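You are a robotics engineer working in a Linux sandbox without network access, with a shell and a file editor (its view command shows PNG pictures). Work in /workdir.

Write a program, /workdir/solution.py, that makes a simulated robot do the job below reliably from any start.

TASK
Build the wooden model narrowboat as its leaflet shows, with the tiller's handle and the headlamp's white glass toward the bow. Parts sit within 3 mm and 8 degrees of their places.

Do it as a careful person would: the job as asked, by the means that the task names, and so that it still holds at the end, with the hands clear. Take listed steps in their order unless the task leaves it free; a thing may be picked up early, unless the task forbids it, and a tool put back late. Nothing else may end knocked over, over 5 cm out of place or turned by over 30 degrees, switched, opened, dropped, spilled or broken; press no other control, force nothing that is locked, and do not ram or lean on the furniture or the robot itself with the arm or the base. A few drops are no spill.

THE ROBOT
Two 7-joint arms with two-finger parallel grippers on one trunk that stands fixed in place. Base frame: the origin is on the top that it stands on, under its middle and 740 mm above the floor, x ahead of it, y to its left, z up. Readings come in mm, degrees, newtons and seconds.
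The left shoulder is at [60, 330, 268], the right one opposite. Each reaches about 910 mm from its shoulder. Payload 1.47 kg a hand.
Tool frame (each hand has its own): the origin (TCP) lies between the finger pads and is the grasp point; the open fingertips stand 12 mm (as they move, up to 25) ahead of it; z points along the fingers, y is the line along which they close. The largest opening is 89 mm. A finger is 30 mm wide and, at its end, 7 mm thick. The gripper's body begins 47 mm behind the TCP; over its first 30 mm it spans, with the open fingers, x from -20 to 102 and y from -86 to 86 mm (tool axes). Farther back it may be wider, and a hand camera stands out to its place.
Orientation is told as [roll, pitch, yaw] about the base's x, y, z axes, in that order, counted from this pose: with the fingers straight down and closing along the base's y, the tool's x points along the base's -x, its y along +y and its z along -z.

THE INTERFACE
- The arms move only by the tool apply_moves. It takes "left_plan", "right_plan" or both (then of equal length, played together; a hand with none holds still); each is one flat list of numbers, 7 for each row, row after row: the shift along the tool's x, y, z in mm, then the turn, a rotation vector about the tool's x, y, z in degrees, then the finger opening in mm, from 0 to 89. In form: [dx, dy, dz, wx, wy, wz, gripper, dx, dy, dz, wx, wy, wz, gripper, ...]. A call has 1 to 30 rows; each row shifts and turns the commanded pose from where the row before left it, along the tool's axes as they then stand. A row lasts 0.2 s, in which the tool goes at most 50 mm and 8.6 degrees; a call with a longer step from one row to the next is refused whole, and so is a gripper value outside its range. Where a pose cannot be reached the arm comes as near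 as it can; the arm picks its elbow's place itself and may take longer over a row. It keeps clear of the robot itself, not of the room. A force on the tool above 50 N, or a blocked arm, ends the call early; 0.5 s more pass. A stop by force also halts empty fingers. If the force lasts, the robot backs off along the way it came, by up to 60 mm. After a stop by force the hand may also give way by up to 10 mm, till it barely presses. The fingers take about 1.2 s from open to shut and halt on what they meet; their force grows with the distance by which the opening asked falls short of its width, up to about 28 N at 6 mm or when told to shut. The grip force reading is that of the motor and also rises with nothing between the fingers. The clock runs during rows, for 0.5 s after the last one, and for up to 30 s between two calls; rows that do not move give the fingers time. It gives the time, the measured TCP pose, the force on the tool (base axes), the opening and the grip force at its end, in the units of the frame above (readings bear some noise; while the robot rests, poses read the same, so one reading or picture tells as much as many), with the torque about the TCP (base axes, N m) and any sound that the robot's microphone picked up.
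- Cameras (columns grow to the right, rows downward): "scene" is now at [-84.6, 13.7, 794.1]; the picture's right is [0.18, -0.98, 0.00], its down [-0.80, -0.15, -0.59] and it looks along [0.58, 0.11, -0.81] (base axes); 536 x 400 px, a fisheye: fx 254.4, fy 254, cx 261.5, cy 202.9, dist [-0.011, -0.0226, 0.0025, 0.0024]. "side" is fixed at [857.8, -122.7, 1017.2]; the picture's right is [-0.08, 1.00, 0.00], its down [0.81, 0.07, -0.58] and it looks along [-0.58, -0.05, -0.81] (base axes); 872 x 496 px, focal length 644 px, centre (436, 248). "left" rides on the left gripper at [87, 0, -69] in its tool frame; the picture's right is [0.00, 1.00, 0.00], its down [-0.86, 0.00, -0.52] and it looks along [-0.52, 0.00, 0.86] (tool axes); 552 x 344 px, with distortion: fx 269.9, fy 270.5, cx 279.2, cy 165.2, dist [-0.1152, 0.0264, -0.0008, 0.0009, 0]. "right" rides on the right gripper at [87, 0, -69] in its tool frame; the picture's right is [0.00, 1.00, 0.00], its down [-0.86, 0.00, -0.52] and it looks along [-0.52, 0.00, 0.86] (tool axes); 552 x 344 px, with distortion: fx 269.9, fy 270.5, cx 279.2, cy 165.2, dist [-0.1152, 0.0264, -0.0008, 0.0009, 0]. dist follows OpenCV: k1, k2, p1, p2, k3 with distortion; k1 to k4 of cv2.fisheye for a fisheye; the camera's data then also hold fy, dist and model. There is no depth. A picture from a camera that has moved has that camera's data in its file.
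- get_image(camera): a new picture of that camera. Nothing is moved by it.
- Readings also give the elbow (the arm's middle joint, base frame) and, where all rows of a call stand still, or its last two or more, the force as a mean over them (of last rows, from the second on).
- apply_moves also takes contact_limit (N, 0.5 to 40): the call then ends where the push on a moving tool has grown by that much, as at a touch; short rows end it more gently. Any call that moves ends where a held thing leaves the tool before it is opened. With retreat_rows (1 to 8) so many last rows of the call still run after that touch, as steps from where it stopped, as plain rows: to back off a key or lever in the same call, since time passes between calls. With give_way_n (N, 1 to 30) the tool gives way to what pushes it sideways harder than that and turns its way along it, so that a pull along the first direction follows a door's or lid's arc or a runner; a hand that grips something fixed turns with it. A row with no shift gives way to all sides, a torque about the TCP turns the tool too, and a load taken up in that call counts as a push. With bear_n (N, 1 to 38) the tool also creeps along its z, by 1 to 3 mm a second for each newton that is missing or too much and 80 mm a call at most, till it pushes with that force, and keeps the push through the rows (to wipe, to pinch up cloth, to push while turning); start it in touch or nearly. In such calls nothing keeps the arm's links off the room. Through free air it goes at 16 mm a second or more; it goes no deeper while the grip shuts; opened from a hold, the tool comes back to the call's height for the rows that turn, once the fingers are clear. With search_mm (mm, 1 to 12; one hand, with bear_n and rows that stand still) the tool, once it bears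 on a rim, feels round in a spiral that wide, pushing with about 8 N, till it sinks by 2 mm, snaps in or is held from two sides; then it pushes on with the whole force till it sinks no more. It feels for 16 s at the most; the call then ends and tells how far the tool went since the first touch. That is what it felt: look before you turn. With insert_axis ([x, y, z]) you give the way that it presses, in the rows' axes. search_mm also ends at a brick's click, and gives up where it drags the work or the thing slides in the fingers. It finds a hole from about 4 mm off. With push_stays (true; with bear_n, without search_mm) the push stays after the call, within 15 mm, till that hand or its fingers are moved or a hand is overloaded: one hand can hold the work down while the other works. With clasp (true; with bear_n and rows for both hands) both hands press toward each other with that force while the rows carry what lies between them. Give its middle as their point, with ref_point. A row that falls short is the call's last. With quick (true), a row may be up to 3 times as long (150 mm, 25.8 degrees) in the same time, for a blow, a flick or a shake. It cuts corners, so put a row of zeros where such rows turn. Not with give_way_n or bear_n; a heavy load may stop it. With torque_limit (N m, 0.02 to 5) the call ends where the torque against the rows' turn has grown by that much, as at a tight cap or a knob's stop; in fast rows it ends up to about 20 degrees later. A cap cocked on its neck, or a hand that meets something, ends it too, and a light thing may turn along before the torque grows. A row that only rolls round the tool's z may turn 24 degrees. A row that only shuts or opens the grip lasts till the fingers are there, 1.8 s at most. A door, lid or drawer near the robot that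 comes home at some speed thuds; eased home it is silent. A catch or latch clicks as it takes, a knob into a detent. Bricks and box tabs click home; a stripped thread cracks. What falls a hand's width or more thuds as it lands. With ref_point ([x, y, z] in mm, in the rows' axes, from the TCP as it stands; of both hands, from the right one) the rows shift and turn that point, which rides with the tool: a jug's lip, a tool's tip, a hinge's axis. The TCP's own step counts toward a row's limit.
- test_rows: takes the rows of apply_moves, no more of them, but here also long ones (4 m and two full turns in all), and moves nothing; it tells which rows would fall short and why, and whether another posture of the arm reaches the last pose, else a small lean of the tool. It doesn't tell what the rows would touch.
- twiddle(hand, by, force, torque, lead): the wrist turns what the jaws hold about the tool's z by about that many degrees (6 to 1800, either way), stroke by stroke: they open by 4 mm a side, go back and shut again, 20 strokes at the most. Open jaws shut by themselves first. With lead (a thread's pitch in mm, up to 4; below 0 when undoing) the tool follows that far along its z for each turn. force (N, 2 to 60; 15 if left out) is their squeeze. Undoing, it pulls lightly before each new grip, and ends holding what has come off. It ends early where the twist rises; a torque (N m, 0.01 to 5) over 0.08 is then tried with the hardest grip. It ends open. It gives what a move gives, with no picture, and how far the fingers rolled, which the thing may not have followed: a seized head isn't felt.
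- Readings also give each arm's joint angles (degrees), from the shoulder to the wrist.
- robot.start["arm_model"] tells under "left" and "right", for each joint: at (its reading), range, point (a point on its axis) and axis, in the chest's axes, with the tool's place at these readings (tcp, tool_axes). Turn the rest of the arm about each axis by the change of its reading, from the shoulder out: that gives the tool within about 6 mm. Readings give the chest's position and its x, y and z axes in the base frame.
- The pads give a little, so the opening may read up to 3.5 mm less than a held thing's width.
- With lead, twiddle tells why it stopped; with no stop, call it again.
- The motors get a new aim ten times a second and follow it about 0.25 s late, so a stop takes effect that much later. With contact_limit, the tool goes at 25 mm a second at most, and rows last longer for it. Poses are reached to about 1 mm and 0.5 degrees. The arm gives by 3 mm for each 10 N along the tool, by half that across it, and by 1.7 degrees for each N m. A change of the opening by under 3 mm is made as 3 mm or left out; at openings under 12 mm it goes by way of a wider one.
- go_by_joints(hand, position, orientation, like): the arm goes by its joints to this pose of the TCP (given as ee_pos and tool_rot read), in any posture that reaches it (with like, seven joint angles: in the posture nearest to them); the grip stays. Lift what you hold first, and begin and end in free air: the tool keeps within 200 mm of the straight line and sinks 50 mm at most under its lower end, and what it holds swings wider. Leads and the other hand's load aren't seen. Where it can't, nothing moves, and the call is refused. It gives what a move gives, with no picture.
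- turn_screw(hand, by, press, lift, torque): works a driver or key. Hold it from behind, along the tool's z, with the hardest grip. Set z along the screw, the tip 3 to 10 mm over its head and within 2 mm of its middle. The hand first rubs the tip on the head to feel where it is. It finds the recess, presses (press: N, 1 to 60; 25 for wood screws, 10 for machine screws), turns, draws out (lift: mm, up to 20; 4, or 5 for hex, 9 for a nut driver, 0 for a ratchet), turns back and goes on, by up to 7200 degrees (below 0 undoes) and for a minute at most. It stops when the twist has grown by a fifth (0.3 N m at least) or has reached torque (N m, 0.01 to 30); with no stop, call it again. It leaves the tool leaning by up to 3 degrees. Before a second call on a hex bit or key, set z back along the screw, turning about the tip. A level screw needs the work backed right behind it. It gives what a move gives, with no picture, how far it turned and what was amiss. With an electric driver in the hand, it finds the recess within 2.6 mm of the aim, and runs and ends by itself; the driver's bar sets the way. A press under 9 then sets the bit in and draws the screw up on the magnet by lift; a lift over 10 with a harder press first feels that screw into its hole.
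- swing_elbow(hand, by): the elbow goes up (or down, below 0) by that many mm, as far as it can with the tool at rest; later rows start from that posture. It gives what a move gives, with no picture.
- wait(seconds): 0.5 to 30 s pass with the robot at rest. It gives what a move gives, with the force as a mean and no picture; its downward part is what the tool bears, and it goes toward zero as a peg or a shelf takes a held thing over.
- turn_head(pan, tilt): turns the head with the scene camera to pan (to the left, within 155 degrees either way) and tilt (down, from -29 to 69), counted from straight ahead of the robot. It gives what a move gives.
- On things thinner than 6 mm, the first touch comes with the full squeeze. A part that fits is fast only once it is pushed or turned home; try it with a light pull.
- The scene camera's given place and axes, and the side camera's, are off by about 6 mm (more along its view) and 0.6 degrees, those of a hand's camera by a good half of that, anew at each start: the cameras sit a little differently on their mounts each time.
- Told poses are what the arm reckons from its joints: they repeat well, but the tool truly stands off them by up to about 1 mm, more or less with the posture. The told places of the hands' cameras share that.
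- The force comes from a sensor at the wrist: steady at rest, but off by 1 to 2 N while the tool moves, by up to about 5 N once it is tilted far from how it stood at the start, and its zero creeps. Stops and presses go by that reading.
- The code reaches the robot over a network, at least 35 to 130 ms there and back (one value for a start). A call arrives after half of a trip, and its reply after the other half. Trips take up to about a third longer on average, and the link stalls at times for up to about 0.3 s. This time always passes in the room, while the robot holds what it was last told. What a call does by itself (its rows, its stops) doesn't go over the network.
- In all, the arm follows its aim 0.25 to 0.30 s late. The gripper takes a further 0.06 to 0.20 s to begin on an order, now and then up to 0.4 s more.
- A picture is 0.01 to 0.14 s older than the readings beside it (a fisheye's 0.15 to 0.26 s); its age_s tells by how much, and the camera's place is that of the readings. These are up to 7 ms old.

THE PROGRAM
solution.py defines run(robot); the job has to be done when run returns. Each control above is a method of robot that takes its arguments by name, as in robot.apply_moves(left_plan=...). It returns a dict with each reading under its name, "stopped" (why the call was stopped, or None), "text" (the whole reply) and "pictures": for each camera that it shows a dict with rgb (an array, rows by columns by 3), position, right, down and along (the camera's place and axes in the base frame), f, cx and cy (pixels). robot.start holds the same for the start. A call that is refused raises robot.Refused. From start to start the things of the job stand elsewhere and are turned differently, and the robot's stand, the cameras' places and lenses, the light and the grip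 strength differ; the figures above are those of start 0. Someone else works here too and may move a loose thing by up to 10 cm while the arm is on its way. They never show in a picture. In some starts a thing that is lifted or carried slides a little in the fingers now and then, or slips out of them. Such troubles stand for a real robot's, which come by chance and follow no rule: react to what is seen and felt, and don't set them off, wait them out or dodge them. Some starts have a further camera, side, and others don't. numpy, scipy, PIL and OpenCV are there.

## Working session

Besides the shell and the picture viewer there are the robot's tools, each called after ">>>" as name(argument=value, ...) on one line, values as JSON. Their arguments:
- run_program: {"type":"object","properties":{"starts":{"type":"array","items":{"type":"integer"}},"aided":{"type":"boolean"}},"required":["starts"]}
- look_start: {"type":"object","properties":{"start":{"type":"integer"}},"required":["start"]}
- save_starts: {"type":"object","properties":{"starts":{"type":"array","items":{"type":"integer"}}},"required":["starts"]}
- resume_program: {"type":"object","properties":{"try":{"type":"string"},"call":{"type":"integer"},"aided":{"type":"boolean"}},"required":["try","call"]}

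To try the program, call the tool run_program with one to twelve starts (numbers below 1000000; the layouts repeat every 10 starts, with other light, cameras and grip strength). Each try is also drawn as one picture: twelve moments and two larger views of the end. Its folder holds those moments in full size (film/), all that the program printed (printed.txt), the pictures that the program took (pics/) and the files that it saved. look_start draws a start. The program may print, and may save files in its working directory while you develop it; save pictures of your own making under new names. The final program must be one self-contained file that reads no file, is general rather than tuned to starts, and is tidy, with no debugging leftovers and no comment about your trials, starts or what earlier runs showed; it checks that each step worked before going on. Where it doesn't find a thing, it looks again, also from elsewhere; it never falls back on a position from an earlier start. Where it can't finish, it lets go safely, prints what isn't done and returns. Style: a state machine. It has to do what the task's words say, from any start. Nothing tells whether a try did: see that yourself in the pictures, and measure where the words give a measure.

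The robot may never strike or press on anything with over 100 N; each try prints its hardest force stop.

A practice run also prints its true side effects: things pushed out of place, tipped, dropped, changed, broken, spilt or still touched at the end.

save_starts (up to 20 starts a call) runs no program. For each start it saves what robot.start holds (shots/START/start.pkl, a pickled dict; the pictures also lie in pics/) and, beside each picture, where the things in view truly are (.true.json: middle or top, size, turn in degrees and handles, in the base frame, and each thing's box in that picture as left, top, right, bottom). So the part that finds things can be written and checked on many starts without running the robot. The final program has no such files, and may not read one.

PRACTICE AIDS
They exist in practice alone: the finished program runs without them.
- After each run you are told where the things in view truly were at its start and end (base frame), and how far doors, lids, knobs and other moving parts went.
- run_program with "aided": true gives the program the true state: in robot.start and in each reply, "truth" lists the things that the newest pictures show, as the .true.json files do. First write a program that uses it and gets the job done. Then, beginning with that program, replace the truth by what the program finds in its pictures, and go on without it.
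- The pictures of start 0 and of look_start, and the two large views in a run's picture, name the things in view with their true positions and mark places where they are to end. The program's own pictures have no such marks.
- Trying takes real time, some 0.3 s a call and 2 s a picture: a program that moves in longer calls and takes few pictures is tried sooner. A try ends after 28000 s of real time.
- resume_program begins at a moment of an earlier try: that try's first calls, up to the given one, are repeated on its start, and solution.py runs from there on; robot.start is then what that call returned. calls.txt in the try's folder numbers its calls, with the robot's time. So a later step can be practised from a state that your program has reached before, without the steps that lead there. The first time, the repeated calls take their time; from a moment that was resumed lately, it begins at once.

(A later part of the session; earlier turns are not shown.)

```bash
cd /workdir && cat src/a_geometry.py src/b_kit.py
```

```text
"""Builds the wooden model narrowboat with two arms and their hand cameras.

Lengths are in mm, angles in degrees, poses are 4x4 matrices in the base frame.
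"""
import collections
import contextlib
import dataclasses
import enum
import functools
import itertools

import cv2
import numpy as np
from scipy.linalg import block_diag
from scipy.spatial import ConvexHull
from scipy.spatial.transform import Rotation

# ---------------------------------------------------------------- geometry

X, Y, Z = np.eye(3)
FINGERS_DOWN = np.diag([-1.0, 1.0, -1.0])


def unit(v):
    v = np.asarray(v, float)
    return v / (np.linalg.norm(v, axis=-1, keepdims=True) + 1e-12)


def frame(position=(0, 0, 0), rotation=None):
    pose = np.eye(4)
    pose[:3, 3] = position
    if rotation is not None:
        pose[:3, :3] = rotation
    return pose


def turn(rotvec):
    return frame(rotation=Rotation.from_rotvec(rotvec, degrees=True).as_matrix())


def flat(x, y, yaw, z=0.0):
    return frame((x, y, z)) @ turn(Z * yaw)


def inverse(pose):
    return frame(-pose[:3, :3].T @ pose[:3, 3], pose[:3, :3].T)


def carry(pose, points):
    return np.asarray(points, float) @ pose[:3, :3].T + pose[:3, 3]


def nudge(pose, step, pivot=(0, 0, 0)):
    """The pose shifted by step[:3] and turned by step[3:] about its point `pivot` (outer axes)."""
    centre = carry(pose, pivot)
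    return frame(centre + step[:3]) @ turn(step[3:]) @ frame(-centre) @ pose


def rotvec_of(pose):
    return Rotation.from_matrix(pose[:3, :3]).as_rotvec(degrees=True)


def angle_between(a, b):
    return np.degrees(np.arccos(np.clip((unit(a) * unit(b)).sum(-1), -1, 1)))


def swing(a, b):
    """The least turn that takes direction a to direction b."""
    axis = np.cross(unit(a), unit(b))
    if np.linalg.norm(axis) < 1e-9:
        axis = np.cross(a, X if abs(unit(a)[0]) < 0.9 else Y)
    return turn(unit(axis) * angle_between(a, b))


def gap_between(a, b, point=(0, 0, 0)):
    """How far two poses differ: distance of `point`, and angle."""
    return (np.linalg.norm(carry(a, point) - carry(b, point)),
            np.linalg.norm(rotvec_of(inverse(a) @ b)))


def yaw_of(pose):
    return np.degrees(np.arctan2(pose[1, 0], pose[0, 0]))


class Solid:
    """A convex body between two outlines that have equally many corners."""

    def __init__(self, low, high, paint):
        self.low, self.high, self.paint = np.array(low, float), np.array(high, float), paint
        low, high = self.low, self.high
        self.corners = np.vstack([low, high])
        self.centre, self.least, self.most = self.corners.mean(0), self.corners.min(0), self.corners.max(0)
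        self.radius = float(np.linalg.norm(self.corners - self.centre, axis=1).max())
        low2, high2 = np.roll(low, -1, 0), np.roll(high, -1, 0)
        caps = [np.cross(a, b).sum(0) for a, b in ((low, low2), (high, high2))]
        normals = unit(np.vstack([np.cross(high2 - low, high - low2), caps]))
        anchors = np.vstack([low, low[0], high[0]])
        self.normals = normals * np.sign(((anchors - self.centre) * normals).sum(1))[:, None]
        self.offsets = (self.normals * anchors).sum(1)

    def moved(self, pose):
        return Solid(carry(pose, self.low), carry(pose, self.high), self.paint)

    def clearance(self, points):
        """A lower bound of the points' distances from the body; below 0 inside it."""
        return (points @ self.normals.T - self.offsets).max(-1)

    def edges(self):
        """Each edge's two ends and two faces."""
        n = len(self.low)
        for i in range(n):
            yield self.low[i], self.low[(i + 1) % n], i, n
            yield self.high[i], self.high[(i + 1) % n], i, n + 1
            yield self.low[i], self.high[i], i, (i - 1) % n

    def triangles(self):
        """Each triangle of the surface and its face."""
        n, low, high = len(self.low), self.low, self.high
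        for i in range(n):
            j = (i + 1) % n
            yield (low[i], low[j], high[j]), i
            yield (low[i], high[j], high[i]), i
            yield (low[i], low[j], low.mean(0)), n
            yield (high[i], high[j], high.mean(0)), n + 1


def prism(outline, bottom, top, paint):
    return Solid([(x, y, bottom) for x, y in outline], [(x, y, top) for x, y in outline], paint)


def box(xs, ys, zs, paint):
    (a, b), (c, d) = xs, ys
    return prism([(a, c), (b, c), (b, d), (a, d)], *zs, paint)


def block(length, width, bottom, top, paint, x=0.0):
    return box((x - length / 2, x + length / 2), (-width / 2, width / 2), (bottom, top), paint)


def lathe(profile, paint, x=0.0, sides=20):
    """The solids of a turned piece; its profile lists (radius, height)."""
    a = np.arange(sides) * 2 * np.pi / sides
    rings = [np.c_[x + r * np.cos(a), r * np.sin(a), np.full(sides, z)] for r, z in profile]
    return [Solid(low, high, paint) for low, high in zip(rings, rings[1:]) if high[0, 2] > low[0, 2]]


def rod(radius, bottom, top, paint, x=0.0, sides=20):
    return lathe([(radius, bottom), (radius, top)], paint, x, sides)


def mirrored(half):
    return list(half) + [(x, -y) for x, y in reversed(half)]


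def moved(solids, pose):
    return [solid.moved(pose) for solid in solids]


def cast(solids, origin, rays):
    """Depth, paint (-1 for a miss) and normal of what each unit ray meets first."""
    depth = np.full(len(rays), np.inf)
    paint = np.full(len(rays), -1)
    normal = np.zeros((len(rays), 3))
    for solid in solids:
        to_centre = solid.centre - origin
        near = np.flatnonzero(to_centre @ to_centre - (rays @ to_centre) ** 2 < solid.radius ** 2)
        if not len(near):
            continue
        slope = rays[near] @ solid.normals.T
        reach = (solid.offsets - solid.normals @ origin) / np.where(slope == 0, 1e-12, slope)
        entries = np.where(slope < 0, reach, -np.inf)
        entry = entries.max(1)
        hit = (entry < np.where(slope >= 0, reach, np.inf).min(1)) & (entry > 0) & (entry < depth[near])
        depth[near[hit]], paint[near[hit]] = entry[hit], solid.paint
        normal[near[hit]] = solid.normals[entries[hit].argmax(1)]
    return depth, paint, normal


class Shape:
    """Solids in a thing's own frame, with points spread over their edges and their surface."""

    def __init__(self, solids, step=1.5, samples=400):
        self.solids = solids
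        self.corners = np.vstack([solid.corners for solid in solids])
        self.corners = self.corners[ConvexHull(self.corners).vertices]
        self.centre = (self.corners.min(0) + self.corners.max(0)) / 2
        self.radius = float(np.linalg.norm(self.corners - self.centre, axis=1).max())
        self._spread_on_edges(step)
        self._spread_on_surface(samples)

    def _spread_on_edges(self, step):
        rows = []
        for solid in self.solids:
            for a, b, one, other in solid.edges():
                length = np.linalg.norm(b - a)
                if length > 0.8:
                    count = max(1, round(length / step), min(3, round(length / 1.5)))
                    rest = np.r_[(b - a) / length, solid.normals[one], solid.normals[other]]
                    rows += [np.r_[a + (b - a) * (k + 0.5) / count, rest] for k in range(count)]
        rows = np.array(rows)
        rows = rows[self.clearance(rows[:, :3]) > -0.05]
        self.edge, self.tangent, self.face_a, self.face_b = np.hsplit(rows, 4)

    def _spread_on_surface(self, samples):
        faces = [(corners, solid.normals[face], solid.paint)
                 for solid in self.solids for corners, face in solid.triangles()]
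        corners, normals, paints = (np.array(column) for column in zip(*faces))
        areas = np.linalg.norm(np.cross(corners[:, 1] - corners[:, 0], corners[:, 2] - corners[:, 0]), axis=1) / 2
        chosen = np.searchsorted(np.cumsum(areas), (np.arange(samples) + 0.5) / samples * areas.sum())
        shares = np.random.default_rng(0).dirichlet([1, 1, 1], samples)
        points = (corners[chosen] * shares[:, :, None]).sum(1)
        bare = self.clearance(points + 0.01 * normals[chosen]) > 0
        self.skin, self.skin_normal, self.skin_paint = points[bare], normals[chosen][bare], paints[chosen][bare]
        self.skin_area = areas.sum() / samples

    def clearance(self, points):
        return np.min([solid.clearance(points) for solid in self.solids], axis=0)


# ---------------------------------------------------------------- the kit

RED, GREEN, BLUE, ORANGE, YELLOW, BRASS, BLACK, CREAM, GREY, WALNUT, PINE, WHITE, TABLE = range(13)
INK = 0.03  # thickness given to painted marks and to the mouths of holes
DECK, CABIN_HEIGHT, ROOF_THICKNESS = 42.0, 34.0, 9.0
BOARD_HEIGHT, REST_HEIGHT = 16.0, 12.0
DECK_OUTLINE = mirrored([(-190, 12), (-183, 25), (-165, 34), (110, 34), (140, 29), (170, 17), (192, 2)])
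SIDEWAYS = frame(rotation=[[0, 0, 1], [1, 0, 0], [0, 1, 0]])  # stands a drawing up, facing along x


def dowel(bottom, top, x=0.0, paint=PINE):
    return rod(2.9, bottom, top, paint, x, sides=12)


def hull_solids():
    strake = np.add(DECK_OUTLINE, np.sign(DECK_OUTLINE))
    solids = [prism(DECK_OUTLINE, 12.4, 30, BLACK), prism(strake, 29.4, 31.3, CREAM),
              prism(DECK_OUTLINE, 30, DECK, GREY), block(6.4, 24.6, DECK, DECK + INK, BLACK, 125)]
    solids += [block(6.4, 6.4, DECK, DECK + INK, BLACK, x) for x in (-172, 163)]
    for x in (-129, -81, -58, -30, -7, 90):
        solids += dowel(DECK, DECK + 8.5, x)
    return solids


def plinth_solids():
    layers = [block(420 - 2 * inset, 100 - 2 * inset, z, z + 1, WALNUT).low
              for inset, z in ((2.6, 0), (0, 2.6), (0, 9.8), (2.6, 12.4))]
    return [Solid(low, high, WALNUT) for low, high in zip(layers, layers[1:])]


def cabin_solids(length, paint, peg):
    solids = [block(length, 56, 0, CABIN_HEIGHT, paint)]
    for end in (-1, 1):
        solids += rod(3.4, -INK, 0, BLACK, end * (length / 2 - 11), sides=12)
    return solids + (dowel(CABIN_HEIGHT, CABIN_HEIGHT + 8) if peg else [])


def roof_solids():
    top = ROOF_THICKNESS
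    solids = [block(245, 58, 0, top, CREAM)] + rod(8, top, top + 8, PINE, 27.5)
    solids += [box((-118.5, 118.5), (side * 24.5, side * 28.7), (top, top + 2), RED) for side in (-1, 1)]
    for x in (-107.5, -85.5, -55.5, -15.5, 61, 101.5):
        solids += rod(3.2, -INK, top + INK, BLACK, x, sides=12)
    return solids


def striped(heights, paints, piece):
    return [solid for low, high, paint in zip(heights, heights[1:], itertools.cycle(paints))
            for solid in piece(low, high, paint)]


def chimney_solids():
    return dowel(-7.5, 0) + striped([0, 20, 23.3, 26.2, 29.5, 32.4, 35.7, 36.4], [BLACK, BRASS],
                                    lambda low, high, paint: rod(6.8, low, high, paint))


def can_solids():
    def belt(low, high, paint):
        return lathe([(10.5 - low / 36, low), (10.5 - high / 36, high)], paint)

    return (dowel(-7.5, 0) + striped([0, 2, 4.4, 14.6, 17, 18], [YELLOW, RED], belt)
            + lathe([(10, 18), (7.2, 21.5), (6.7, 24.4), (2, 26)], YELLOW))


def vent_solids():
    return dowel(-7.5, 0, paint=BRASS) + lathe(
        [(7, 0), (7, 5), (10, 5), (10, 11), (7.7, 13.4), (4.2, 15)], BRASS)


def ring_solids():
    angles = np.linspace(0, 2 * np.pi, 21)
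    return [prism([(r * np.cos(t), r * np.sin(t)) for r, t in ((8.7, a), (16.5, a), (16.5, b), (8.7, b))],
                  0, 9, ORANGE) for a, b in zip(angles, angles[1:])]


def tiller_solids():
    post = striped([0, 10.2, 15, 24.1, 28.9, 49.3], [RED, CREAM],
                   lambda low, high, paint: [block(12, 12, low, high, paint)])
    handle = moved(rod(2.9, 0, 27.6, CREAM, sides=12), frame((0, 0, 40.6)) @ turn(Y * 82))
    return [block(6, 6, -9, 0, PINE)] + post + handle


def lamp_solids():
    drum = lathe([(5.2, -7.8), (7.9, -4.2), (7.9, 7)], BRASS) + lathe([(6.8, 7), (3, 8.9)], WHITE)
    return [block(6, 6, -9, 0, BRASS), block(10.8, 10.8, 0, 11, BRASS)] + moved(drum, frame((0, 0, 19)) @ SIDEWAYS)


def bow_board_solids():
    def diamond(size, depth, paint):
        return prism([(size, 18), (0, 18 + size), (-size, 18), (0, 18 - size)], -depth, depth, paint)

    plate = prism([(25.7, 0), (25.7, 10), (6, 40), (-6, 40), (-25.7, 10), (-25.7, 0)], -4, 4, BLUE)
    return [block(6, 24, -9, 0, PINE)] + moved(
        [plate, diamond(13.3, 4 + INK, CREAM), diamond(6.1, 4 + 2 * INK, RED)], SIDEWAYS)


def peg_board_solids():
    top = BOARD_HEIGHT
    solids = [block(210, 140, 0, top, WALNUT)]
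    for x in (-78, -26, 26, 78):
        solids += moved(rod(4, top, top + INK, BLACK, x, sides=12), frame(35 * Y))
    return solids + moved([block(8, 8, top, top + INK, BLACK, x) for x in (-26, 26)], frame(-35 * Y))


def leaflet_solids(height=258):
    foot = [(0, -210, 4), (2, -210, 4), (2, 210, 4), (0, 210, 4)]
    return [Solid(foot, np.add(foot, (0.575 * height, 0, height)), WHITE)]


@dataclasses.dataclass
class Pinch:
    """Two faces by which a part can be held: the axis across them, their distance, and the patch they share."""
    axis: np.ndarray
    width: float
    least: tuple
    most: tuple
    flaw: float = 0.0
    rough: bool = False  # whether the part may turn as the fingers shut


@dataclasses.dataclass(eq=False)
class Kind:
    """A kind of thing: its shape, the paints that give it away, and how it can lie and be held."""
    name: str
    shape: Shape
    keys: tuple
    downs: tuple = ()  # directions in its own frame that may point at the table, besides -z
    folds: int = 1  # in how many turns about its z it is the same
    pinches: tuple = ()
    perch: float = 0.0  # the height of its origin when it sits on its holder
    count: int = 1
    tippy: bool = False  # whether it would topple if it were stood upright on the table
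    lookalikes: tuple = ()  # turns about its z after which it looks much the same, but is not
    sought: Shape = None  # what is matched in a rough search, if not its shape

    def __post_init__(self):
        self.sought = self.sought or self.shape
        self.rests = [self.grounded(swing(down, -Z)) for down in (-Z, *self.downs)]
        self.stands = self.rests[self.tippy:]
        self.turns = [turn(Z * 360 * k / self.folds) for k in range(self.folds)]
        self.small = self.shape.radius < 38

    def grounded(self, pose, level=0.0):
        return frame(Z * (level - carry(pose, self.shape.corners)[:, 2].min())) @ pose


def leaning(*angles):
    return tuple(carry(turn(X * angle), -Z) for angle in angles)


def cabin(name, length, paint, peg):
    top = CABIN_HEIGHT
    pinches = (Pinch(Y, 56, (-16, 0, 4), (16, 0, top)), Pinch(Z, top, (-24, -28, top / 2), (24, 28, top / 2), 9))
    if length < 75:
        pinches += (Pinch(X, length, (0, -16, 4), (0, 16, top), 4),)
    return Kind(name, Shape(cabin_solids(length, paint, peg), 2.5), (paint,),
                (X, Y, unit((0, 0.28, 1)) if peg else Z), 2, pinches)


ROUND = 24
QUARTERS = [turn(Z * angle) for angle in (0, 90, 180, 270)]
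HULL = Kind("hull", Shape(plinth_solids() + hull_solids(), 4, 2400), (GREY,))
PEG_BOARD = Kind("peg board", Shape(peg_board_solids(), 4), (WALNUT,),
                 sought=Shape(peg_board_solids() + [block(270, 200, 0, INK, TABLE)], 50, 900))
LEAFLET = Kind("leaflet", Shape(leaflet_solids(), 6), (WHITE,),
               sought=Shape(leaflet_solids(70) + [box((-24, -2), (-235, 235), (0, INK), TABLE)], 50, 600))
RED_CABIN, BLUE_CABIN = cabin("red cabin", 70, RED, True), cabin("blue cabin", 50, BLUE, False)
GREEN_CABIN = cabin("green cabin", 119, GREEN, True)
ROOF = Kind("roof", Shape(roof_solids(), 3), (CREAM,), leaning(90, 168), 1,
            (Pinch(Y, 58, (-16, 0, 0), (16, 0, ROOF_THICKNESS)),), REST_HEIGHT, lookalikes=QUARTERS[2:3])
CHIMNEY = Kind("chimney", Shape(chimney_solids()), (BLACK, BRASS), leaning(90, 180), ROUND,
               (Pinch(Y, 13.6, (0, 0, 0), (0, 0, 36)),))
CAN = Kind("water can", Shape(can_solids()), (YELLOW,), leaning(91.6, 150), ROUND,
           (Pinch(Y, 20.6, (0, 0, 0), (0, 0, 18)),))
VENT = Kind("vent", Shape(vent_solids()), (BRASS,), leaning(60, 90, 180), ROUND,
            (Pinch(Y, 20, (0, 0, 5), (0, 0, 11)),), count=2)
RING = Kind("life ring", Shape(ring_solids()), (ORANGE,), leaning(25, 50, 90), ROUND,
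            (Pinch(Y, 33, (0, 0, 0), (0, 0, 9)),))
TILLER = Kind("tiller", Shape(tiller_solids()), (RED,), (Y, -Y, -X), 1,
              (Pinch(X, 12, (0, -6, 0), (0, 6, 25)), Pinch(Y, 12, (-6, 0, 20), (6, 0, 49))), tippy=True)
LAMP = Kind("headlamp", Shape(lamp_solids()), (BRASS,), tuple(unit(np.array([X, -X, Y, -Y]) - 0.18 * Z)), 1,
            (Pinch(Y, 15.8, (-4.2, 0, 17), (7, 0, 21)), Pinch(X, 16.7, (0, -2.5, 16.5), (0, 2.5, 21.5), 3)),
            lookalikes=QUARTERS[1:])
BOW_BOARD = Kind("bow board", Shape(bow_board_solids()), (BLUE,), (X,), 2,
                 (Pinch(Y, 51.4, (-4, 0, 0), (4, 0, 10)), Pinch(X, 8, (0, -12, 0), (0, 12, 30), 4)), BOARD_HEIGHT,
                 tippy=True)
FIXTURES, CABINS = (HULL, PEG_BOARD, LEAFLET), (RED_CABIN, BLUE_CABIN, GREEN_CABIN)

ROOF_LEVEL = DECK + CABIN_HEIGHT
ROOF_TOP = ROOF_LEVEL + ROOF_THICKNESS
# The leaflet's order, and each part's seat: along the hull toward the bow, and above the table.
STEPS = ((RED_CABIN, -105, DECK), (BLUE_CABIN, -44, DECK), (GREEN_CABIN, 41.5, DECK), (ROOF, -19.5, ROOF_LEVEL),
         (CHIMNEY, -127, ROOF_TOP), (CAN, -75, ROOF_TOP), (RING, 8, ROOF_TOP), (VENT, -35, ROOF_TOP),
         (VENT, 82, ROOF_TOP), (TILLER, -172, DECK), (LAMP, 163, DECK), (BOW_BOARD, 125, DECK))
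AWAY_FROM_NEIGHBOUR = {BLUE_CABIN: 1, GREEN_CABIN: 1, TILLER: -1}  # along the hull, where the gap is a narrow one
PARTS = tuple(dict.fromkeys(kind for kind, _, _ in STEPS))


def seated_solids(steps):
    """The solids of some steps' parts, in the hull's frame."""
    return [solid for kind, x, z in (STEPS[step] for step in steps)
            for solid in moved(kind.shape.solids, frame((x, 0, z)))]
```

```bash
cd /workdir && cat src/c_vision.py src/c_vision2.py
```

```text
# ---------------------------------------------------------------- seeing

# For each paint, and last for the table: mean and spread of brightness, redness and blueness (see View._tints).
TINTS = np.array([
    [(-0.45, 0.66, 0.14), (0.32, 0.17, 0.11)], [(-0.73, -0.55, -0.09), (0.30, 0.19, 0.10)],
    [(-0.75, -0.42, 0.65), (0.38, 0.14, 0.14)], [(-0.10, 0.46, -0.25), (0.32, 0.10, 0.20)],
    [(-0.08, 0.12, -0.55), (0.30, 0.10, 0.20)], [(-0.30, 0.11, -0.56), (0.38, 0.10, 0.22)],
    [(-1.40, -0.06, 0.16), (0.42, 0.07, 0.10)], [(0.22, -0.11, 0.14), (0.20, 0.04, 0.05)],
    [(-0.10, -0.15, 0.23), (0.20, 0.03, 0.04)], [(-0.82, 0.01, 0.18), (0.24, 0.05, 0.06)],
    [(-0.05, 0.01, -0.02), (0.30, 0.05, 0.08)], [(0.03, -0.10, 0.18), (0.25, 0.04, 0.05)],
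    [(-0.08, 0.01, -0.01), (0.26, 0.04, 0.055)]], "f4")
TYPICAL_TABLE = np.array([5.2, 0.2, -0.33], "f4")


def paint_evidence(tints):
    """For each paint and for the table, how much each pixel looks like it: from -1 to 1."""
    distances = np.array([np.sqrt(cv2.transform(np.square((tints - mean) / spread), np.ones((1, 3))))
                          for mean, spread in TINTS])
    rival = np.minimum(distances[TABLE], 3.2)
    evidence = np.clip((rival - distances) / 1.5, -1, 1)
    evidence[TABLE] = np.clip(3 - distances[TABLE], -1, 1)
    return evidence.astype("f2")


class Camera:
    """A hand's camera: how it truly sits on its mount, and how the bare table looks to it."""

    def __init__(self, picture, tool):
        self.place = inverse(tool) @ told_pose(picture)
        self.offset = np.eye(4)
        self.table_tints = []  # as seen from high up


def told_pose(picture):
    axes = np.array([picture["right"], picture["down"], picture["along"]]).T
    return frame(picture["position"], Rotation.from_matrix(axes).as_matrix())


class View:
    """One picture, with what stood in front of the camera as it was taken."""

    def __init__(self, picture, camera, opening):
        self.camera, self.told = camera, told_pose(picture)
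        self.tool = self.told @ inverse(camera.place)
        self.fingers = moved(finger_solids(round(opening)), self.tool)
        self.focal = np.array([picture["f"], picture["fy"]], "f4")
        self.middle, self.dist = np.array([picture["cx"], picture["cy"]], "f4"), np.array(picture["dist"], "f4")
        self.colours = cv2.GaussianBlur(picture["rgb"].astype("f4"), (0, 0), 0.6)
        self.size = np.array(self.colours.shape[1::-1])
        self.evidence = paint_evidence(self._tints())

    @property
    def pose(self):
        return self.told @ self.camera.offset

    def _tints(self):
        """Each pixel's brightness, redness and blueness, counted from the table's."""
        tints = np.log(self.colours + 12) @ np.array([[0.5, 1, 0], [0.4, -1, -1], [0.1, 0, 1]], "f4")
        pixels = np.mgrid[0:self.size[0]:6, 0:self.size[1]:6].reshape(2, -1).T
        x, y, _ = self.on_level(pixels, 0).T
        ground = tints[pixels[:, 1], pixels[:, 0]][(x > 0) & (x < 390) & (abs(y) < 480)]
        known = self.camera.table_tints
        table = np.median(known, axis=0) if known else TYPICAL_TABLE
        for spread in [(0.45, 0.05, 0.06)] if known else [(0.7, 0.15, 0.15), (0.5, 0.1, 0.1), (0.5, 0.07, 0.07)]:
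            bare = (abs(ground - table) < spread).all(1)
            if bare.sum() > 300:
                table = np.median(ground[bare], axis=0)
        if bare.sum() > 300 and self.pose[2, 3] > 300:
            known.append(table)
        return tints - table

    def pixels(self, points):
        """Where points, given in the camera's frame, show in the picture."""
        depth = np.maximum(points[..., 2], 1)
        x, y = points[..., 0] / depth, points[..., 1] / depth
        k1, k2, p1, p2, k3 = self.dist
        r = np.minimum(x * x + y * y, 4)
        gain = 1 + r * (k1 + r * (k2 + r * k3))
        return np.stack([x * gain + 2 * p1 * x * y + p2 * (r + 2 * x * x),
                         y * gain + p1 * (r + 2 * y * y) + 2 * p2 * x * y], -1) * self.focal + self.middle

    def rays(self, pixels):
        """The directions of pixels in the base frame."""
        plain = (np.reshape(pixels, (-1, 1, 2)).astype(float) - self.middle) / self.focal
        plain = cv2.undistortPointsIter(plain, np.eye(3), self.dist, None, None, (cv2.TERM_CRITERIA_COUNT, 12, 0))
        return unit(np.c_[plain[:, 0], np.ones(len(plain))]) @ self.pose[:3, :3].T

    def on_level(self, pixels, height):
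        eye, rays = self.pose[:3, 3], self.rays(pixels)
        return eye + rays * ((height - eye[2]) / np.minimum(rays[:, 2:], -1e-6))

    def inside(self, pixels, margin=0):
        return ((pixels >= margin) & (pixels <= self.size - 1 - margin)).all(-1)

    def shows(self, points, screens=(), margin=5):
        """Which of some points are in the picture and not hidden."""
        eye = self.pose[:3, 3]
        local = carry(inverse(self.pose), points)
        depth = cast([*self.fingers, *screens], eye, unit(points - eye))[0]
        return self.inside(self.pixels(local), margin) & (local[:, 2] > 20) & (
            depth > np.linalg.norm(local, axis=1) - 2)

    def sample(self, image, pixels):
        pixels = pixels.astype("f4")
        return cv2.remap(image, pixels[..., 0], pixels[..., 1], cv2.INTER_CUBIC, borderMode=cv2.BORDER_REPLICATE)

    def paint_at(self, pixels, paints):
        """From -1 to 1, how much pixels look like those paints."""
        spots = np.clip(np.rint(pixels), 0, self.size - 1).astype(int)
        return self.evidence[paints, spots[..., 1], spots[..., 0]].astype(float)


def outline(view, shape, pose, screens, margin):
    """The shape's edge points that the view should show: index, pixel, normal there, paints on both sides."""
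    seen = inverse(view.pose) @ pose
    eye = inverse(seen)[:3, 3]
    a, b = (((eye - shape.edge) * face).sum(1) > 0 for face in (shape.face_a, shape.face_b))
    points = carry(seen, shape.edge)
    pixels = view.pixels(points)
    sharp = (shape.face_a * shape.face_b).sum(1) < 0.8
    index = np.flatnonzero(((a != b) | (a & b & sharp)) & view.inside(pixels, margin + 2) & (points[:, 2] > 20))
    if not len(index):
        return index, np.zeros((0, 2)), np.zeros((0, 2)), np.zeros((2, 0), int)
    pixels, distance = pixels[index], np.linalg.norm(points[index], axis=1)
    along = view.pixels(points[index] + 0.1 * shape.tangent[index] @ seen[:3, :3].T) - pixels
    normals = unit(along[:, ::-1] * [1, -1])

    def beside(steps):
        return view.rays(np.vstack([pixels + step * normals for step in steps]))

    depth, paint, facing = (np.array(np.split(part, 2)) for part in
                            cast(shape.solids, eye, beside((-0.3, 0.3)) @ pose[:3, :3]))
    hidden = cast([*view.fingers, *screens], view.pose[:3, 3], beside((-margin, 0, margin)))[0].reshape(3, -1)
    good = (abs(depth.min(0) - distance - 0.75) < 2.25) & (hidden[1] > distance - 1.5)
    good &= hidden.min(0) > distance - 3 - 2 * margin * distance / view.focal[0]
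    good &= (paint[0] != paint[1]) | ((facing[0] * facing[1]).sum(1) < 0.5)
    return index[good], pixels[good], normals[good], paint[:, good]


def find_edges(view, pixels, normals, paints, reach):
    """How far along each normal the likeliest edge lies, and how clear it is."""
    steps = np.arange(-reach - 1, reach + 1.01, 0.5)
    spots = pixels[:, None] + steps[:, None] * normals[:, None]
    colours = view.sample(view.colours, spots)
    slope = np.linalg.norm(colours[:, 2:] - colours[:, :-2], axis=2)
    before, here, after = slope[:, :-2], slope[:, 1:-1], slope[:, 2:]
    steps, spots = steps[2:-2], spots[:, 2:-2]
    merit = np.where((here > before) & (here >= after), np.sqrt(here), 0) * np.exp(-0.5 * (steps / reach) ** 2)
    for side, paint in zip((-2, 2), paints):
        likeness = view.paint_at(spots + side * normals[:, None], paint[:, None])
        merit *= np.where(paint[:, None] < 0, 1, 1.6 + likeness)
    best = np.arange(len(merit)), merit.argmax(1)
    bend = np.minimum(before[best] - 2 * here[best] + after[best], -1e-6)
    shift = steps[best[1]] + np.clip(0.25 * (before[best] - after[best]) / bend, -0.5, 0.5)
    return shift, np.where(merit[best] > 0, np.clip((here[best] - 3) / 9, 0, 1), 0)


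def stiffness(shifts, turns, axes=np.eye(3)):
    """How firmly a pose is believed, from its spreads along and about some axes."""
    both = np.kron(np.eye(2), axes)
    return both @ np.diag(np.r_[np.broadcast_to(shifts, 3), np.broadcast_to(turns, 3)] ** -2.0) @ both.T


def depth_belief(view, point, spread):
    """The belief that a point keeps its distance from a camera, which one picture tells poorly."""
    sight = unit(point - view.pose[:3, 3])
    return block_diag(np.outer(sight, sight) / spread ** 2, np.zeros((3, 3)))


def edge_equations(view, shape, pose, screens, reach):
    """How the found edges' misses change with the thing's pose and with the camera's, the misses, their weights."""
    index, pixels, normals, paints = outline(view, shape, pose, screens, max(reach, 2.5))
    if len(index) < 6:
        return np.zeros((0, 12)), np.zeros(0), np.zeros(0)
    shift, clear = find_edges(view, pixels, normals, paints, reach)
    points = carry(pose, shape.edge[index])
    local = carry(inverse(view.pose), points)
    pull = np.array([((view.pixels(local + 0.01 * axis) - pixels) * normals).sum(1) for axis in np.eye(3)]).T / 0.01
    outer = pull @ view.pose[:3, :3].T
    rates = np.c_[outer, np.radians(np.cross(points - carry(pose, shape.centre), outer)),
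                  -pull, -np.radians(np.cross(local, pull))]
    return rates, shift, clear * np.where((paints[0] == paints[1]), 0.4, 1)


@dataclasses.dataclass
class Fit:
    pose: np.ndarray
    support: float  # the share of the outline that lies on edges
    points: int
    firmness: np.ndarray


def refine(shape, pose, views, belief, screens=(), reaches=(4, 2.5, 1.5, 1.5), calibrate=False, start=None):
    """Fits a shape's outline to the pictures, held to `pose` by the 6x6 `belief`.

    With `calibrate`, the views' camera is fitted on its mount as well.
    """
    camera, believed = views[0].camera, pose
    pose = pose if start is None else start
    free = 12 if calibrate else 6
    prior = block_diag(belief, stiffness(4, 0.7))[:free, :free]
    for reach in reaches:
        parts = [edge_equations(view, shape, pose, screens, reach) for view in views]
        rates, misses, clear = (np.concatenate(column) for column in zip(*parts))
        share = np.concatenate([np.full(len(part[1]), min(1, 60 / (part[2].sum() + 1))) for part in parts])
        drift = np.r_[carry(pose, shape.centre) - carry(believed, shape.centre), rotvec_of(pose @ inverse(believed)),
                      camera.offset[:3, 3], rotvec_of(camera.offset)][:free]
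        rates, step, scale = rates[:, :free], np.zeros(free), reach / 4
        for softness in (3, 2, 1.3, 1, 1, 1):
            weights = share * clear / (scale ** 2 + ((misses - rates @ step) / softness) ** 2)
            firmness = rates.T @ (rates * weights[:, None]) + prior
            step = np.linalg.solve(firmness, rates.T @ (weights * misses) - prior @ drift)
        pose = nudge(pose, step[:6], shape.centre)
        if calibrate:
            camera.offset = camera.offset @ frame(step[6:9]) @ turn(step[9:])
    on_edge = (clear > 0.1) & (abs(misses - rates @ step) < 0.8)
    return Fit(pose, on_edge.sum() / max(len(misses), 1), len(misses), firmness[:6, :6])


# ---------------------------------------------------------------- finding things

FIELD = np.array([(-80, -700), (680, 700)])  # corners of the area in which things are sought


class Thing:
    """One thing of a kind, where it is believed to be."""

    def __init__(self, kind, pose, merit=0.0):
        if kind is RING and pose[2, 2] < 0:
            pose = nudge(pose, np.r_[0, 0, 0, 180 * pose[:3, 0]], kind.shape.centre)
        if kind.folds == ROUND:
            up = pose[2, :3]
            pose = pose @ turn(Z * np.degrees(np.arctan2(up[1], up[0])))
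        self.kind, self.pose, self.merit = kind, pose, merit
        self.solids = moved(kind.shape.solids, pose)
        self.centre = carry(pose, kind.shape.centre)
        self.bounds = box(*zip(kind.shape.corners.min(0), kind.shape.corners.max(0)), GREY).moved(pose)

    def share_inside(self, other):
        """How much of its surface, pegs aside, lies well within another thing."""
        skin = self.kind.shape.skin[self.kind.shape.skin[:, 2] > 0]
        return (other.kind.shape.clearance(carry(inverse(other.pose) @ self.pose, skin)) < -1).mean()

    def overlaps(self, other):
        return (max(self.share_inside(other), other.share_inside(self)) > 0.15
                or np.linalg.norm(self.centre - other.centre) < 9)


def rested(kind, pose):
    """The pose, set square on the side that it nearly rests on and on the table that it nearly touches."""
    ups = np.array([carry(spin, rest[2, :3]) for rest in kind.rests for spin in kind.turns]) @ pose[:3, :3].T
    up = ups[ups[:, 2].argmax()]
    if angle_between(up, Z) < 7:
        pose = nudge(pose, np.r_[0, 0, 0, rotvec_of(swing(up, Z))], kind.shape.centre)
    grounded = kind.grounded(pose)
    return grounded if pose[2, 3] - grounded[2, 3] < 2.5 else pose


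def solids_of(things):
    return [solid for thing in things for solid in thing.solids]


def cover(view, outlines):
    """The pixels within the convex outlines of some sets of points, and just round them."""
    mask, seen = np.zeros(view.size[::-1], np.uint8), inverse(view.pose)
    for points in outlines:
        local = carry(seen, points)
        if (local[:, 2] > 20).sum() > 2:
            pixels = np.clip(view.pixels(local[local[:, 2] > 20]), -2000, 2000)
            cv2.fillConvexPoly(mask, cv2.convexHull(np.rint(pixels).astype(np.int32)), 1)
    return cv2.dilate(mask, np.ones((5, 5))) > 0


class Remainder:
    """What a view shows besides the fingers and the things that are known."""

    def __init__(self, view, known):
        self.view, self.evidence = view, view.evidence.astype("f4")
        self.ground = self.evidence[TABLE] > 0
        self.solids = solids_of(thing for thing in known if thing.kind is not LEAFLET)
        roofed = cover(view, [carry(thing.pose, ROOF.shape.edge) for thing in known
                              if thing.kind is ROOF and thing.centre[2] > ROOF_LEVEL])
        for thing in known:
            covered = cover(view, [carry(thing.pose, thing.kind.shape.edge)])
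            if thing.kind in CABINS:
                covered &= ~roofed
            plain = [BLACK, WALNUT, CREAM, WHITE, GREY, *np.unique(thing.kind.shape.skin_paint)]
            for paint in plain if thing.kind in (HULL, PEG_BOARD, ROOF) else range(TABLE):
                np.minimum(self.evidence[paint], -0.2, out=self.evidence[paint], where=covered)
            self.ground |= covered
        self.hidden = cover(view, [solid.corners for solid in [*view.fingers, *TRUNK]])
        self.hidden[[0, -1]] = self.hidden[:, [0, -1]] = True
        self.evidence[:, self.hidden] = 0

    def painted(self, kind):
        speck = np.ones((2, 2) if kind.small else (5, 5))
        gap = np.ones([2 * int(900 / max(self.view.pose[2, 3], 130)) + 1] * 2)
        mask = (self.evidence[list(kind.keys)].max(0) > 0.6).astype(np.uint8)
        return cv2.morphologyEx(cv2.morphologyEx(mask, cv2.MORPH_OPEN, speck), cv2.MORPH_CLOSE, gap)

    def patches(self, kind):
        """For each patch that could be a thing of that kind: how likely it is one, its pixel, and its place."""
        view, shape = self.view, kind.shape
        count, labels, stats, middles = cv2.connectedComponentsWithStats(self.painted(kind))
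        if count == 1:
            return
        eye, rays = view.pose[:3, 3], view.rays(middles[1:])
        behind = eye[2] + np.minimum(cast(self.solids, eye, rays)[0], 1e4) * np.minimum(rays[:, 2], -0.1)
        spots = view.on_level(middles[1:], np.maximum(behind, 0)[:, None] + 12)
        scale = np.linalg.norm(spots - eye, axis=1) / view.focal[0]
        share = stats[1:, 4] * scale ** 2 / (shape.skin_area * np.isin(shape.skin_paint, kind.keys).sum() / 3)
        within = ((spots[:, :2] > FIELD[0]) & (spots[:, :2] < FIELD[1])).all(1)
        short = stats[1:, 2:4].max(1) * scale < 4 * shape.radius
        for k in np.flatnonzero(within & short & (share > 0.12) & (share < 5)):
            patch = (labels == k + 1).astype(np.uint8)
            around = cv2.dilate(patch, np.ones((15, 15))) > cv2.dilate(patch, np.ones((7, 7)))
            ground = (self.ground[around & ~self.hidden].sum() + 1) / ((around & ~self.hidden).sum() + 2)
            yield min(share[k], 1 / share[k]) * (ground ** 3 if kind.small else 1), middles[k + 1], spots[k]

    def read(self, points, paint):
        """The evidence for a paint at some points, and whether the view shows them."""
        local = carry(inverse(self.view.pose), points)
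        x, y = np.moveaxis(np.clip(self.view.pixels(local) + 0.5, 0, self.view.size - 1).astype(int), -1, 0)
        shown = ~self.hidden[y, x] & (local[..., 2] > 20)
        return self.evidence[paint, y, x] * shown, shown

    def denies(self, kind, spot):
        """Whether the view shows that place plainly, and none of the kind's paints there."""
        points = spot + np.mgrid[-8:9:4, -8:9:4, 0:1].reshape(3, -1).T
        return self.read(points, TABLE)[0].min() > -0.9 and all(
            shown.all() and evidence.max() < 0.3 for evidence, shown in (self.read(points, key) for key in kind.keys))

    def score(self, shape, rotations, places, step):
        """How well the paints of every so many points of a shape match in each of many poses."""
        view, seen = self.view, inverse(self.view.pose)
        rotations = (seen[:3, :3] @ rotations).transpose(0, 2, 1)
        points = shape.skin[::step] @ rotations + carry(seen, places)[:, None]
        facing = -(shape.skin_normal[::step] @ (rotations @ unit(points.mean(1))[:, :, None]))[..., 0]
        spots = np.clip(view.pixels(points.astype("f4")) + 0.5, 0, view.size - 1).astype(int)
        return (np.maximum(facing, 0) * self.evidence[shape.skin_paint[::step], spots[..., 1], spots[..., 0]]).sum(1)


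def rough_poses(kind, remainders, starts):
    """The best poses near some starting ones, sought by sliding and turning them on their level."""
    shape, random = kind.shape, np.random.default_rng(0)
    headings = np.arange(0, 360 / (2 if kind.folds == 2 else 1), 30)
    turned = [(k, nudge(start, np.r_[0, 0, 0, Z * heading], shape.centre)) for k, start in enumerate(starts)
              for heading in (headings[:1] if kind.folds == ROUND and abs(start[2, 2]) > 0.99 else headings)]
    origins, poses = map(np.array, zip(*turned))
    rotations, centres = poses[:, :3, :3], poses[:, :3, :3] @ shape.centre + poses[:, :3, 3]
    brood, step = 16 if kind.small else 32, len(shape.skin) // 110 + 1
    for size in (1, 0.7, 0.5, 0.35, 0.22, 0.14, 0.08):
        steps = random.normal(0, size, (len(centres), brood, 3)) * [shape.radius / 3, shape.radius / 3, 14]
        steps *= random.uniform(0.3, 1.3, steps.shape) * (np.arange(brood) > 0)[:, None]
        spins = Rotation.from_rotvec(steps.reshape(-1, 3) * Z, degrees=True).as_matrix().reshape(-1, brood, 3, 3)
        tried, middles = spins @ rotations[:, None], centres[:, None] + steps * [1, 1, 0]
        places = (middles - tried @ shape.centre).reshape(-1, 3)
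        scores = sum(part.score(shape, tried.reshape(-1, 3, 3), places, step if size > 0.3 else 1)
                     for part in remainders).reshape(-1, brood)
        rows = np.argsort(-scores.max(1))
        leaders = np.sort(np.unique(origins[rows], return_index=True)[1])
        rows = np.r_[rows[leaders], np.delete(rows, leaders)][:max(16, int(0.75 * len(rows)))]
        best = rows, scores[rows].argmax(1)
        origins, rotations, centres, scores = origins[rows], tried[best], middles[best], scores[best]
    kept = []
    for origin, rotation, centre, score in zip(origins, rotations, centres, scores):
        pose = frame(centre - rotation @ shape.centre, rotation)
        if score > max(0, 0.65 * scores[0]) and all(
                origin != k or difference(kind, pose, other)[1] > 24 for k, other in kept):
            kept.append((origin, pose))
    return [pose for _, pose in kept[:len(starts) + (4 if kind.small else 1)]]


def difference(kind, a, b):
    """Distance and angle between two poses of a kind, as far as they can be told apart."""
    apart = gap_between(a, b, kind.shape.centre)[0]
    if kind.folds == ROUND:
        angle = angle_between(a[:3, 2], b[:3, 2])
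        return apart, min(angle, 180 - angle) if kind is RING else angle
    return apart, min(gap_between(a @ spin, b)[1] for spin in kind.turns)


def merit_of(shape, pose, views, screens):
    """From 0 to 1, how well the pictures bear a pose out: by its edges, its paints, and what lies round it."""
    edges, spill, paints = [], [], []
    for view in views:
        index, pixels, normals, sides = outline(view, shape, pose, screens, 2.5)
        if len(index) < 6:
            continue
        shift, clear = find_edges(view, pixels, normals, sides, 2)
        telling = (sides[0] != sides[1]) & (sides != PINE).all(0)
        edges += list(((clear > 0.1) * np.exp(-0.5 * (shift / 0.9) ** 2))[telling])
        outside = pixels + np.where(sides[0] < 0, -4, 4)[:, None] * normals
        spill += list(view.paint_at(outside, sides.max(0))[telling & (sides.min(0) < 0)] > 0.5)
        skin = carry(pose, shape.skin)
        facing = (unit(view.pose[:3, 3] - skin) * (shape.skin_normal @ pose[:3, :3].T)).sum(1) > 0.3
        bare = facing & (shape.skin_paint != PINE) & view.shows(skin, screens, 2)
        paints += list(view.paint_at(view.pixels(carry(inverse(view.pose), skin[bare])), shape.skin_paint[bare]))
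    if min(len(edges), len(spill), len(paints)) < 10:
        return 0.0
    return np.mean(edges) * (1 - 0.7 * np.mean(spill)) * np.clip(0.5 + 0.6 * np.mean(paints), 0, 1)


def seeing(views, kind, pose, most=3):
    """The views that show most of a thing, nearest first."""
    points = carry(pose, kind.shape.skin[::len(kind.shape.skin) // 24])
    shares = [view.shows(points).mean() for view in views]
    ranks = [np.linalg.norm(view.pose[:3, 3] - points.mean(0)) / (share + 0.01) for view, share in zip(views, shares)]
    return [views[k] for k in np.argsort(ranks) if shares[k] > (0.4 if kind.small else 0.2)][:most]


def sharpen(kind, pose, views, screens):
    """The thing near a rough pose, fitted to its edges."""
    belief = stiffness((8, 8, 1.5), (6, 6, 12)) if kind.small else stiffness((8, 8, 0.25), (0.4, 0.4, 5))
    pose = refine(kind.shape, pose, views, belief, screens, (8, 5, 3, 2, 1.5)).pose
    return Thing(kind, pose, merit_of(kind.shape, pose, views, screens))


def sightings(kind, remainders):
    """Each patch of a kind's paints once, the likeliest first: how likely, its view, its pixel and its place."""
    patches = [(fit * 0.3 ** sum(kind.small and other.denies(kind, spot) for other in remainders if other is not part),
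                part.view, pixel, spot) for part in remainders for fit, pixel, spot in part.patches(kind)]
    kept = []
    for fit, view, pixel, spot in sorted(patches, key=lambda patch: -patch[0]):
        if fit > 0.08 and all(np.linalg.norm(spot - other) > kind.shape.radius + 6 for *_, other in kept):
            kept.append((fit, view, pixel, spot))
    return kept


def explain(kind, view, pixel, remainders, screens):
    """The thing of that kind that best explains the patch at a pixel, or None."""
    eye, ray = view.pose[:3, 3], view.rays(pixel)[0]
    rests = kind.rests + ([frame(Z * kind.perch)] if kind.perch else [])
    depth, _, normal = cast(screens, eye, ray[None])
    if normal[0, 2] > 0.9:
        rests += [frame(Z * (eye + depth[0] * ray)[2]) @ rest for rest in [*kind.rests, np.eye(4)]]
    centres = [carry(rest, kind.shape.centre) for rest in rests]
    starts = [frame(view.on_level(pixel, centre[2])[0] - centre) @ rest for rest, centre in zip(rests, centres)]
    views = [part.view for part in remainders]
    near = [view] + seeing(views, kind, starts[0])

    def best(poses):
        return max((sharpen(kind, pose, seeing(views, kind, pose) or [view], screens) for pose in poses),
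                   key=lambda thing: thing.merit, default=None)

    thing = best(rough_poses(kind, [part for part in remainders if part.view in near], starts))
    other = thing and best(thing.pose @ spin for spin in kind.lookalikes)
    return other if other and other.merit > thing.merit else thing


def discover(kinds, views, known, near=None):
    """The things of some kinds that the views show besides those known; each patch goes to the kind it fits best."""
    remainders, screens, offers = [Remainder(view, known) for view in views], solids_of(known), []
    for kind in kinds:
        places = [place for place in sightings(kind, remainders)
                  if near is None or np.linalg.norm((place[3] - near)[:2]) < 20 + kind.shape.radius]
        for _, view, pixel, _ in places[:4]:
            thing = explain(kind, view, pixel, remainders, screens)
            if thing and thing.merit > 0.3:
                offers.append(thing)
                if thing.merit > 0.5 and not kind.small:
                    break
    found = []
    for thing in sorted(offers, key=lambda offer: -offer.merit):
        wanted = sum(other.kind is thing.kind for other in found) < thing.kind.count
        if wanted and not any(thing.overlaps(other) for other in found + known):
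            found.append(thing)
    return found


def find_fixture(kind, views, known, cell=6):
    """A large thing that stands level, found by matching its top against maps of the whole field; or None."""
    shape, remainders = kind.sought, [Remainder(view, known) for view in views]
    grid = np.moveaxis(np.mgrid[FIELD[0, 0]:FIELD[1, 0]:cell, FIELD[0, 1]:FIELD[1, 1]:cell, 0:1], 0, -1)[:, :, 0]
    upward = shape.skin_normal[:, 2] > 0.3
    layers = np.c_[shape.skin_paint, np.rint(shape.skin[:, 2] / 8) * 8].astype(int)
    rim, headings, (rows, columns) = int(shape.radius / cell) + 12, np.arange(0, 360, 4), grid.shape[:2]
    scores = np.zeros((len(headings), rows, columns), "f4")
    for paint, height in np.unique(layers[upward], axis=0):
        points = shape.skin[upward & (layers == (paint, height)).all(1)]
        evidence, shown = np.sum([part.read(grid + Z * height, paint) for part in remainders], axis=0)
        chart = np.pad(evidence / (shown + 0.3), rim).astype("f4")
        for score, heading in zip(scores, headings):
            for i, j in np.rint(carry(turn(Z * heading), points)[:, :2] / cell).astype(int) + rim:
                score += chart[i:i + rows, j:j + columns]
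    things = []
    for _ in range(3):
        k, row, column = np.unravel_index(scores.argmax(), scores.shape)
        pose = flat(*grid[row, column, :2], headings[k])
        things.append(sharpen(kind, pose, seeing(views, kind, pose) or views, solids_of(known)))
        alike = (headings - headings[k] + 20) % 360 <= 40
        scores[alike, max(row - 4, 0):row + 5, max(column - 4, 0):column + 5] = -np.inf
    best = max(things, key=lambda thing: thing.merit)
    return best if best.merit > 0.3 else None
```

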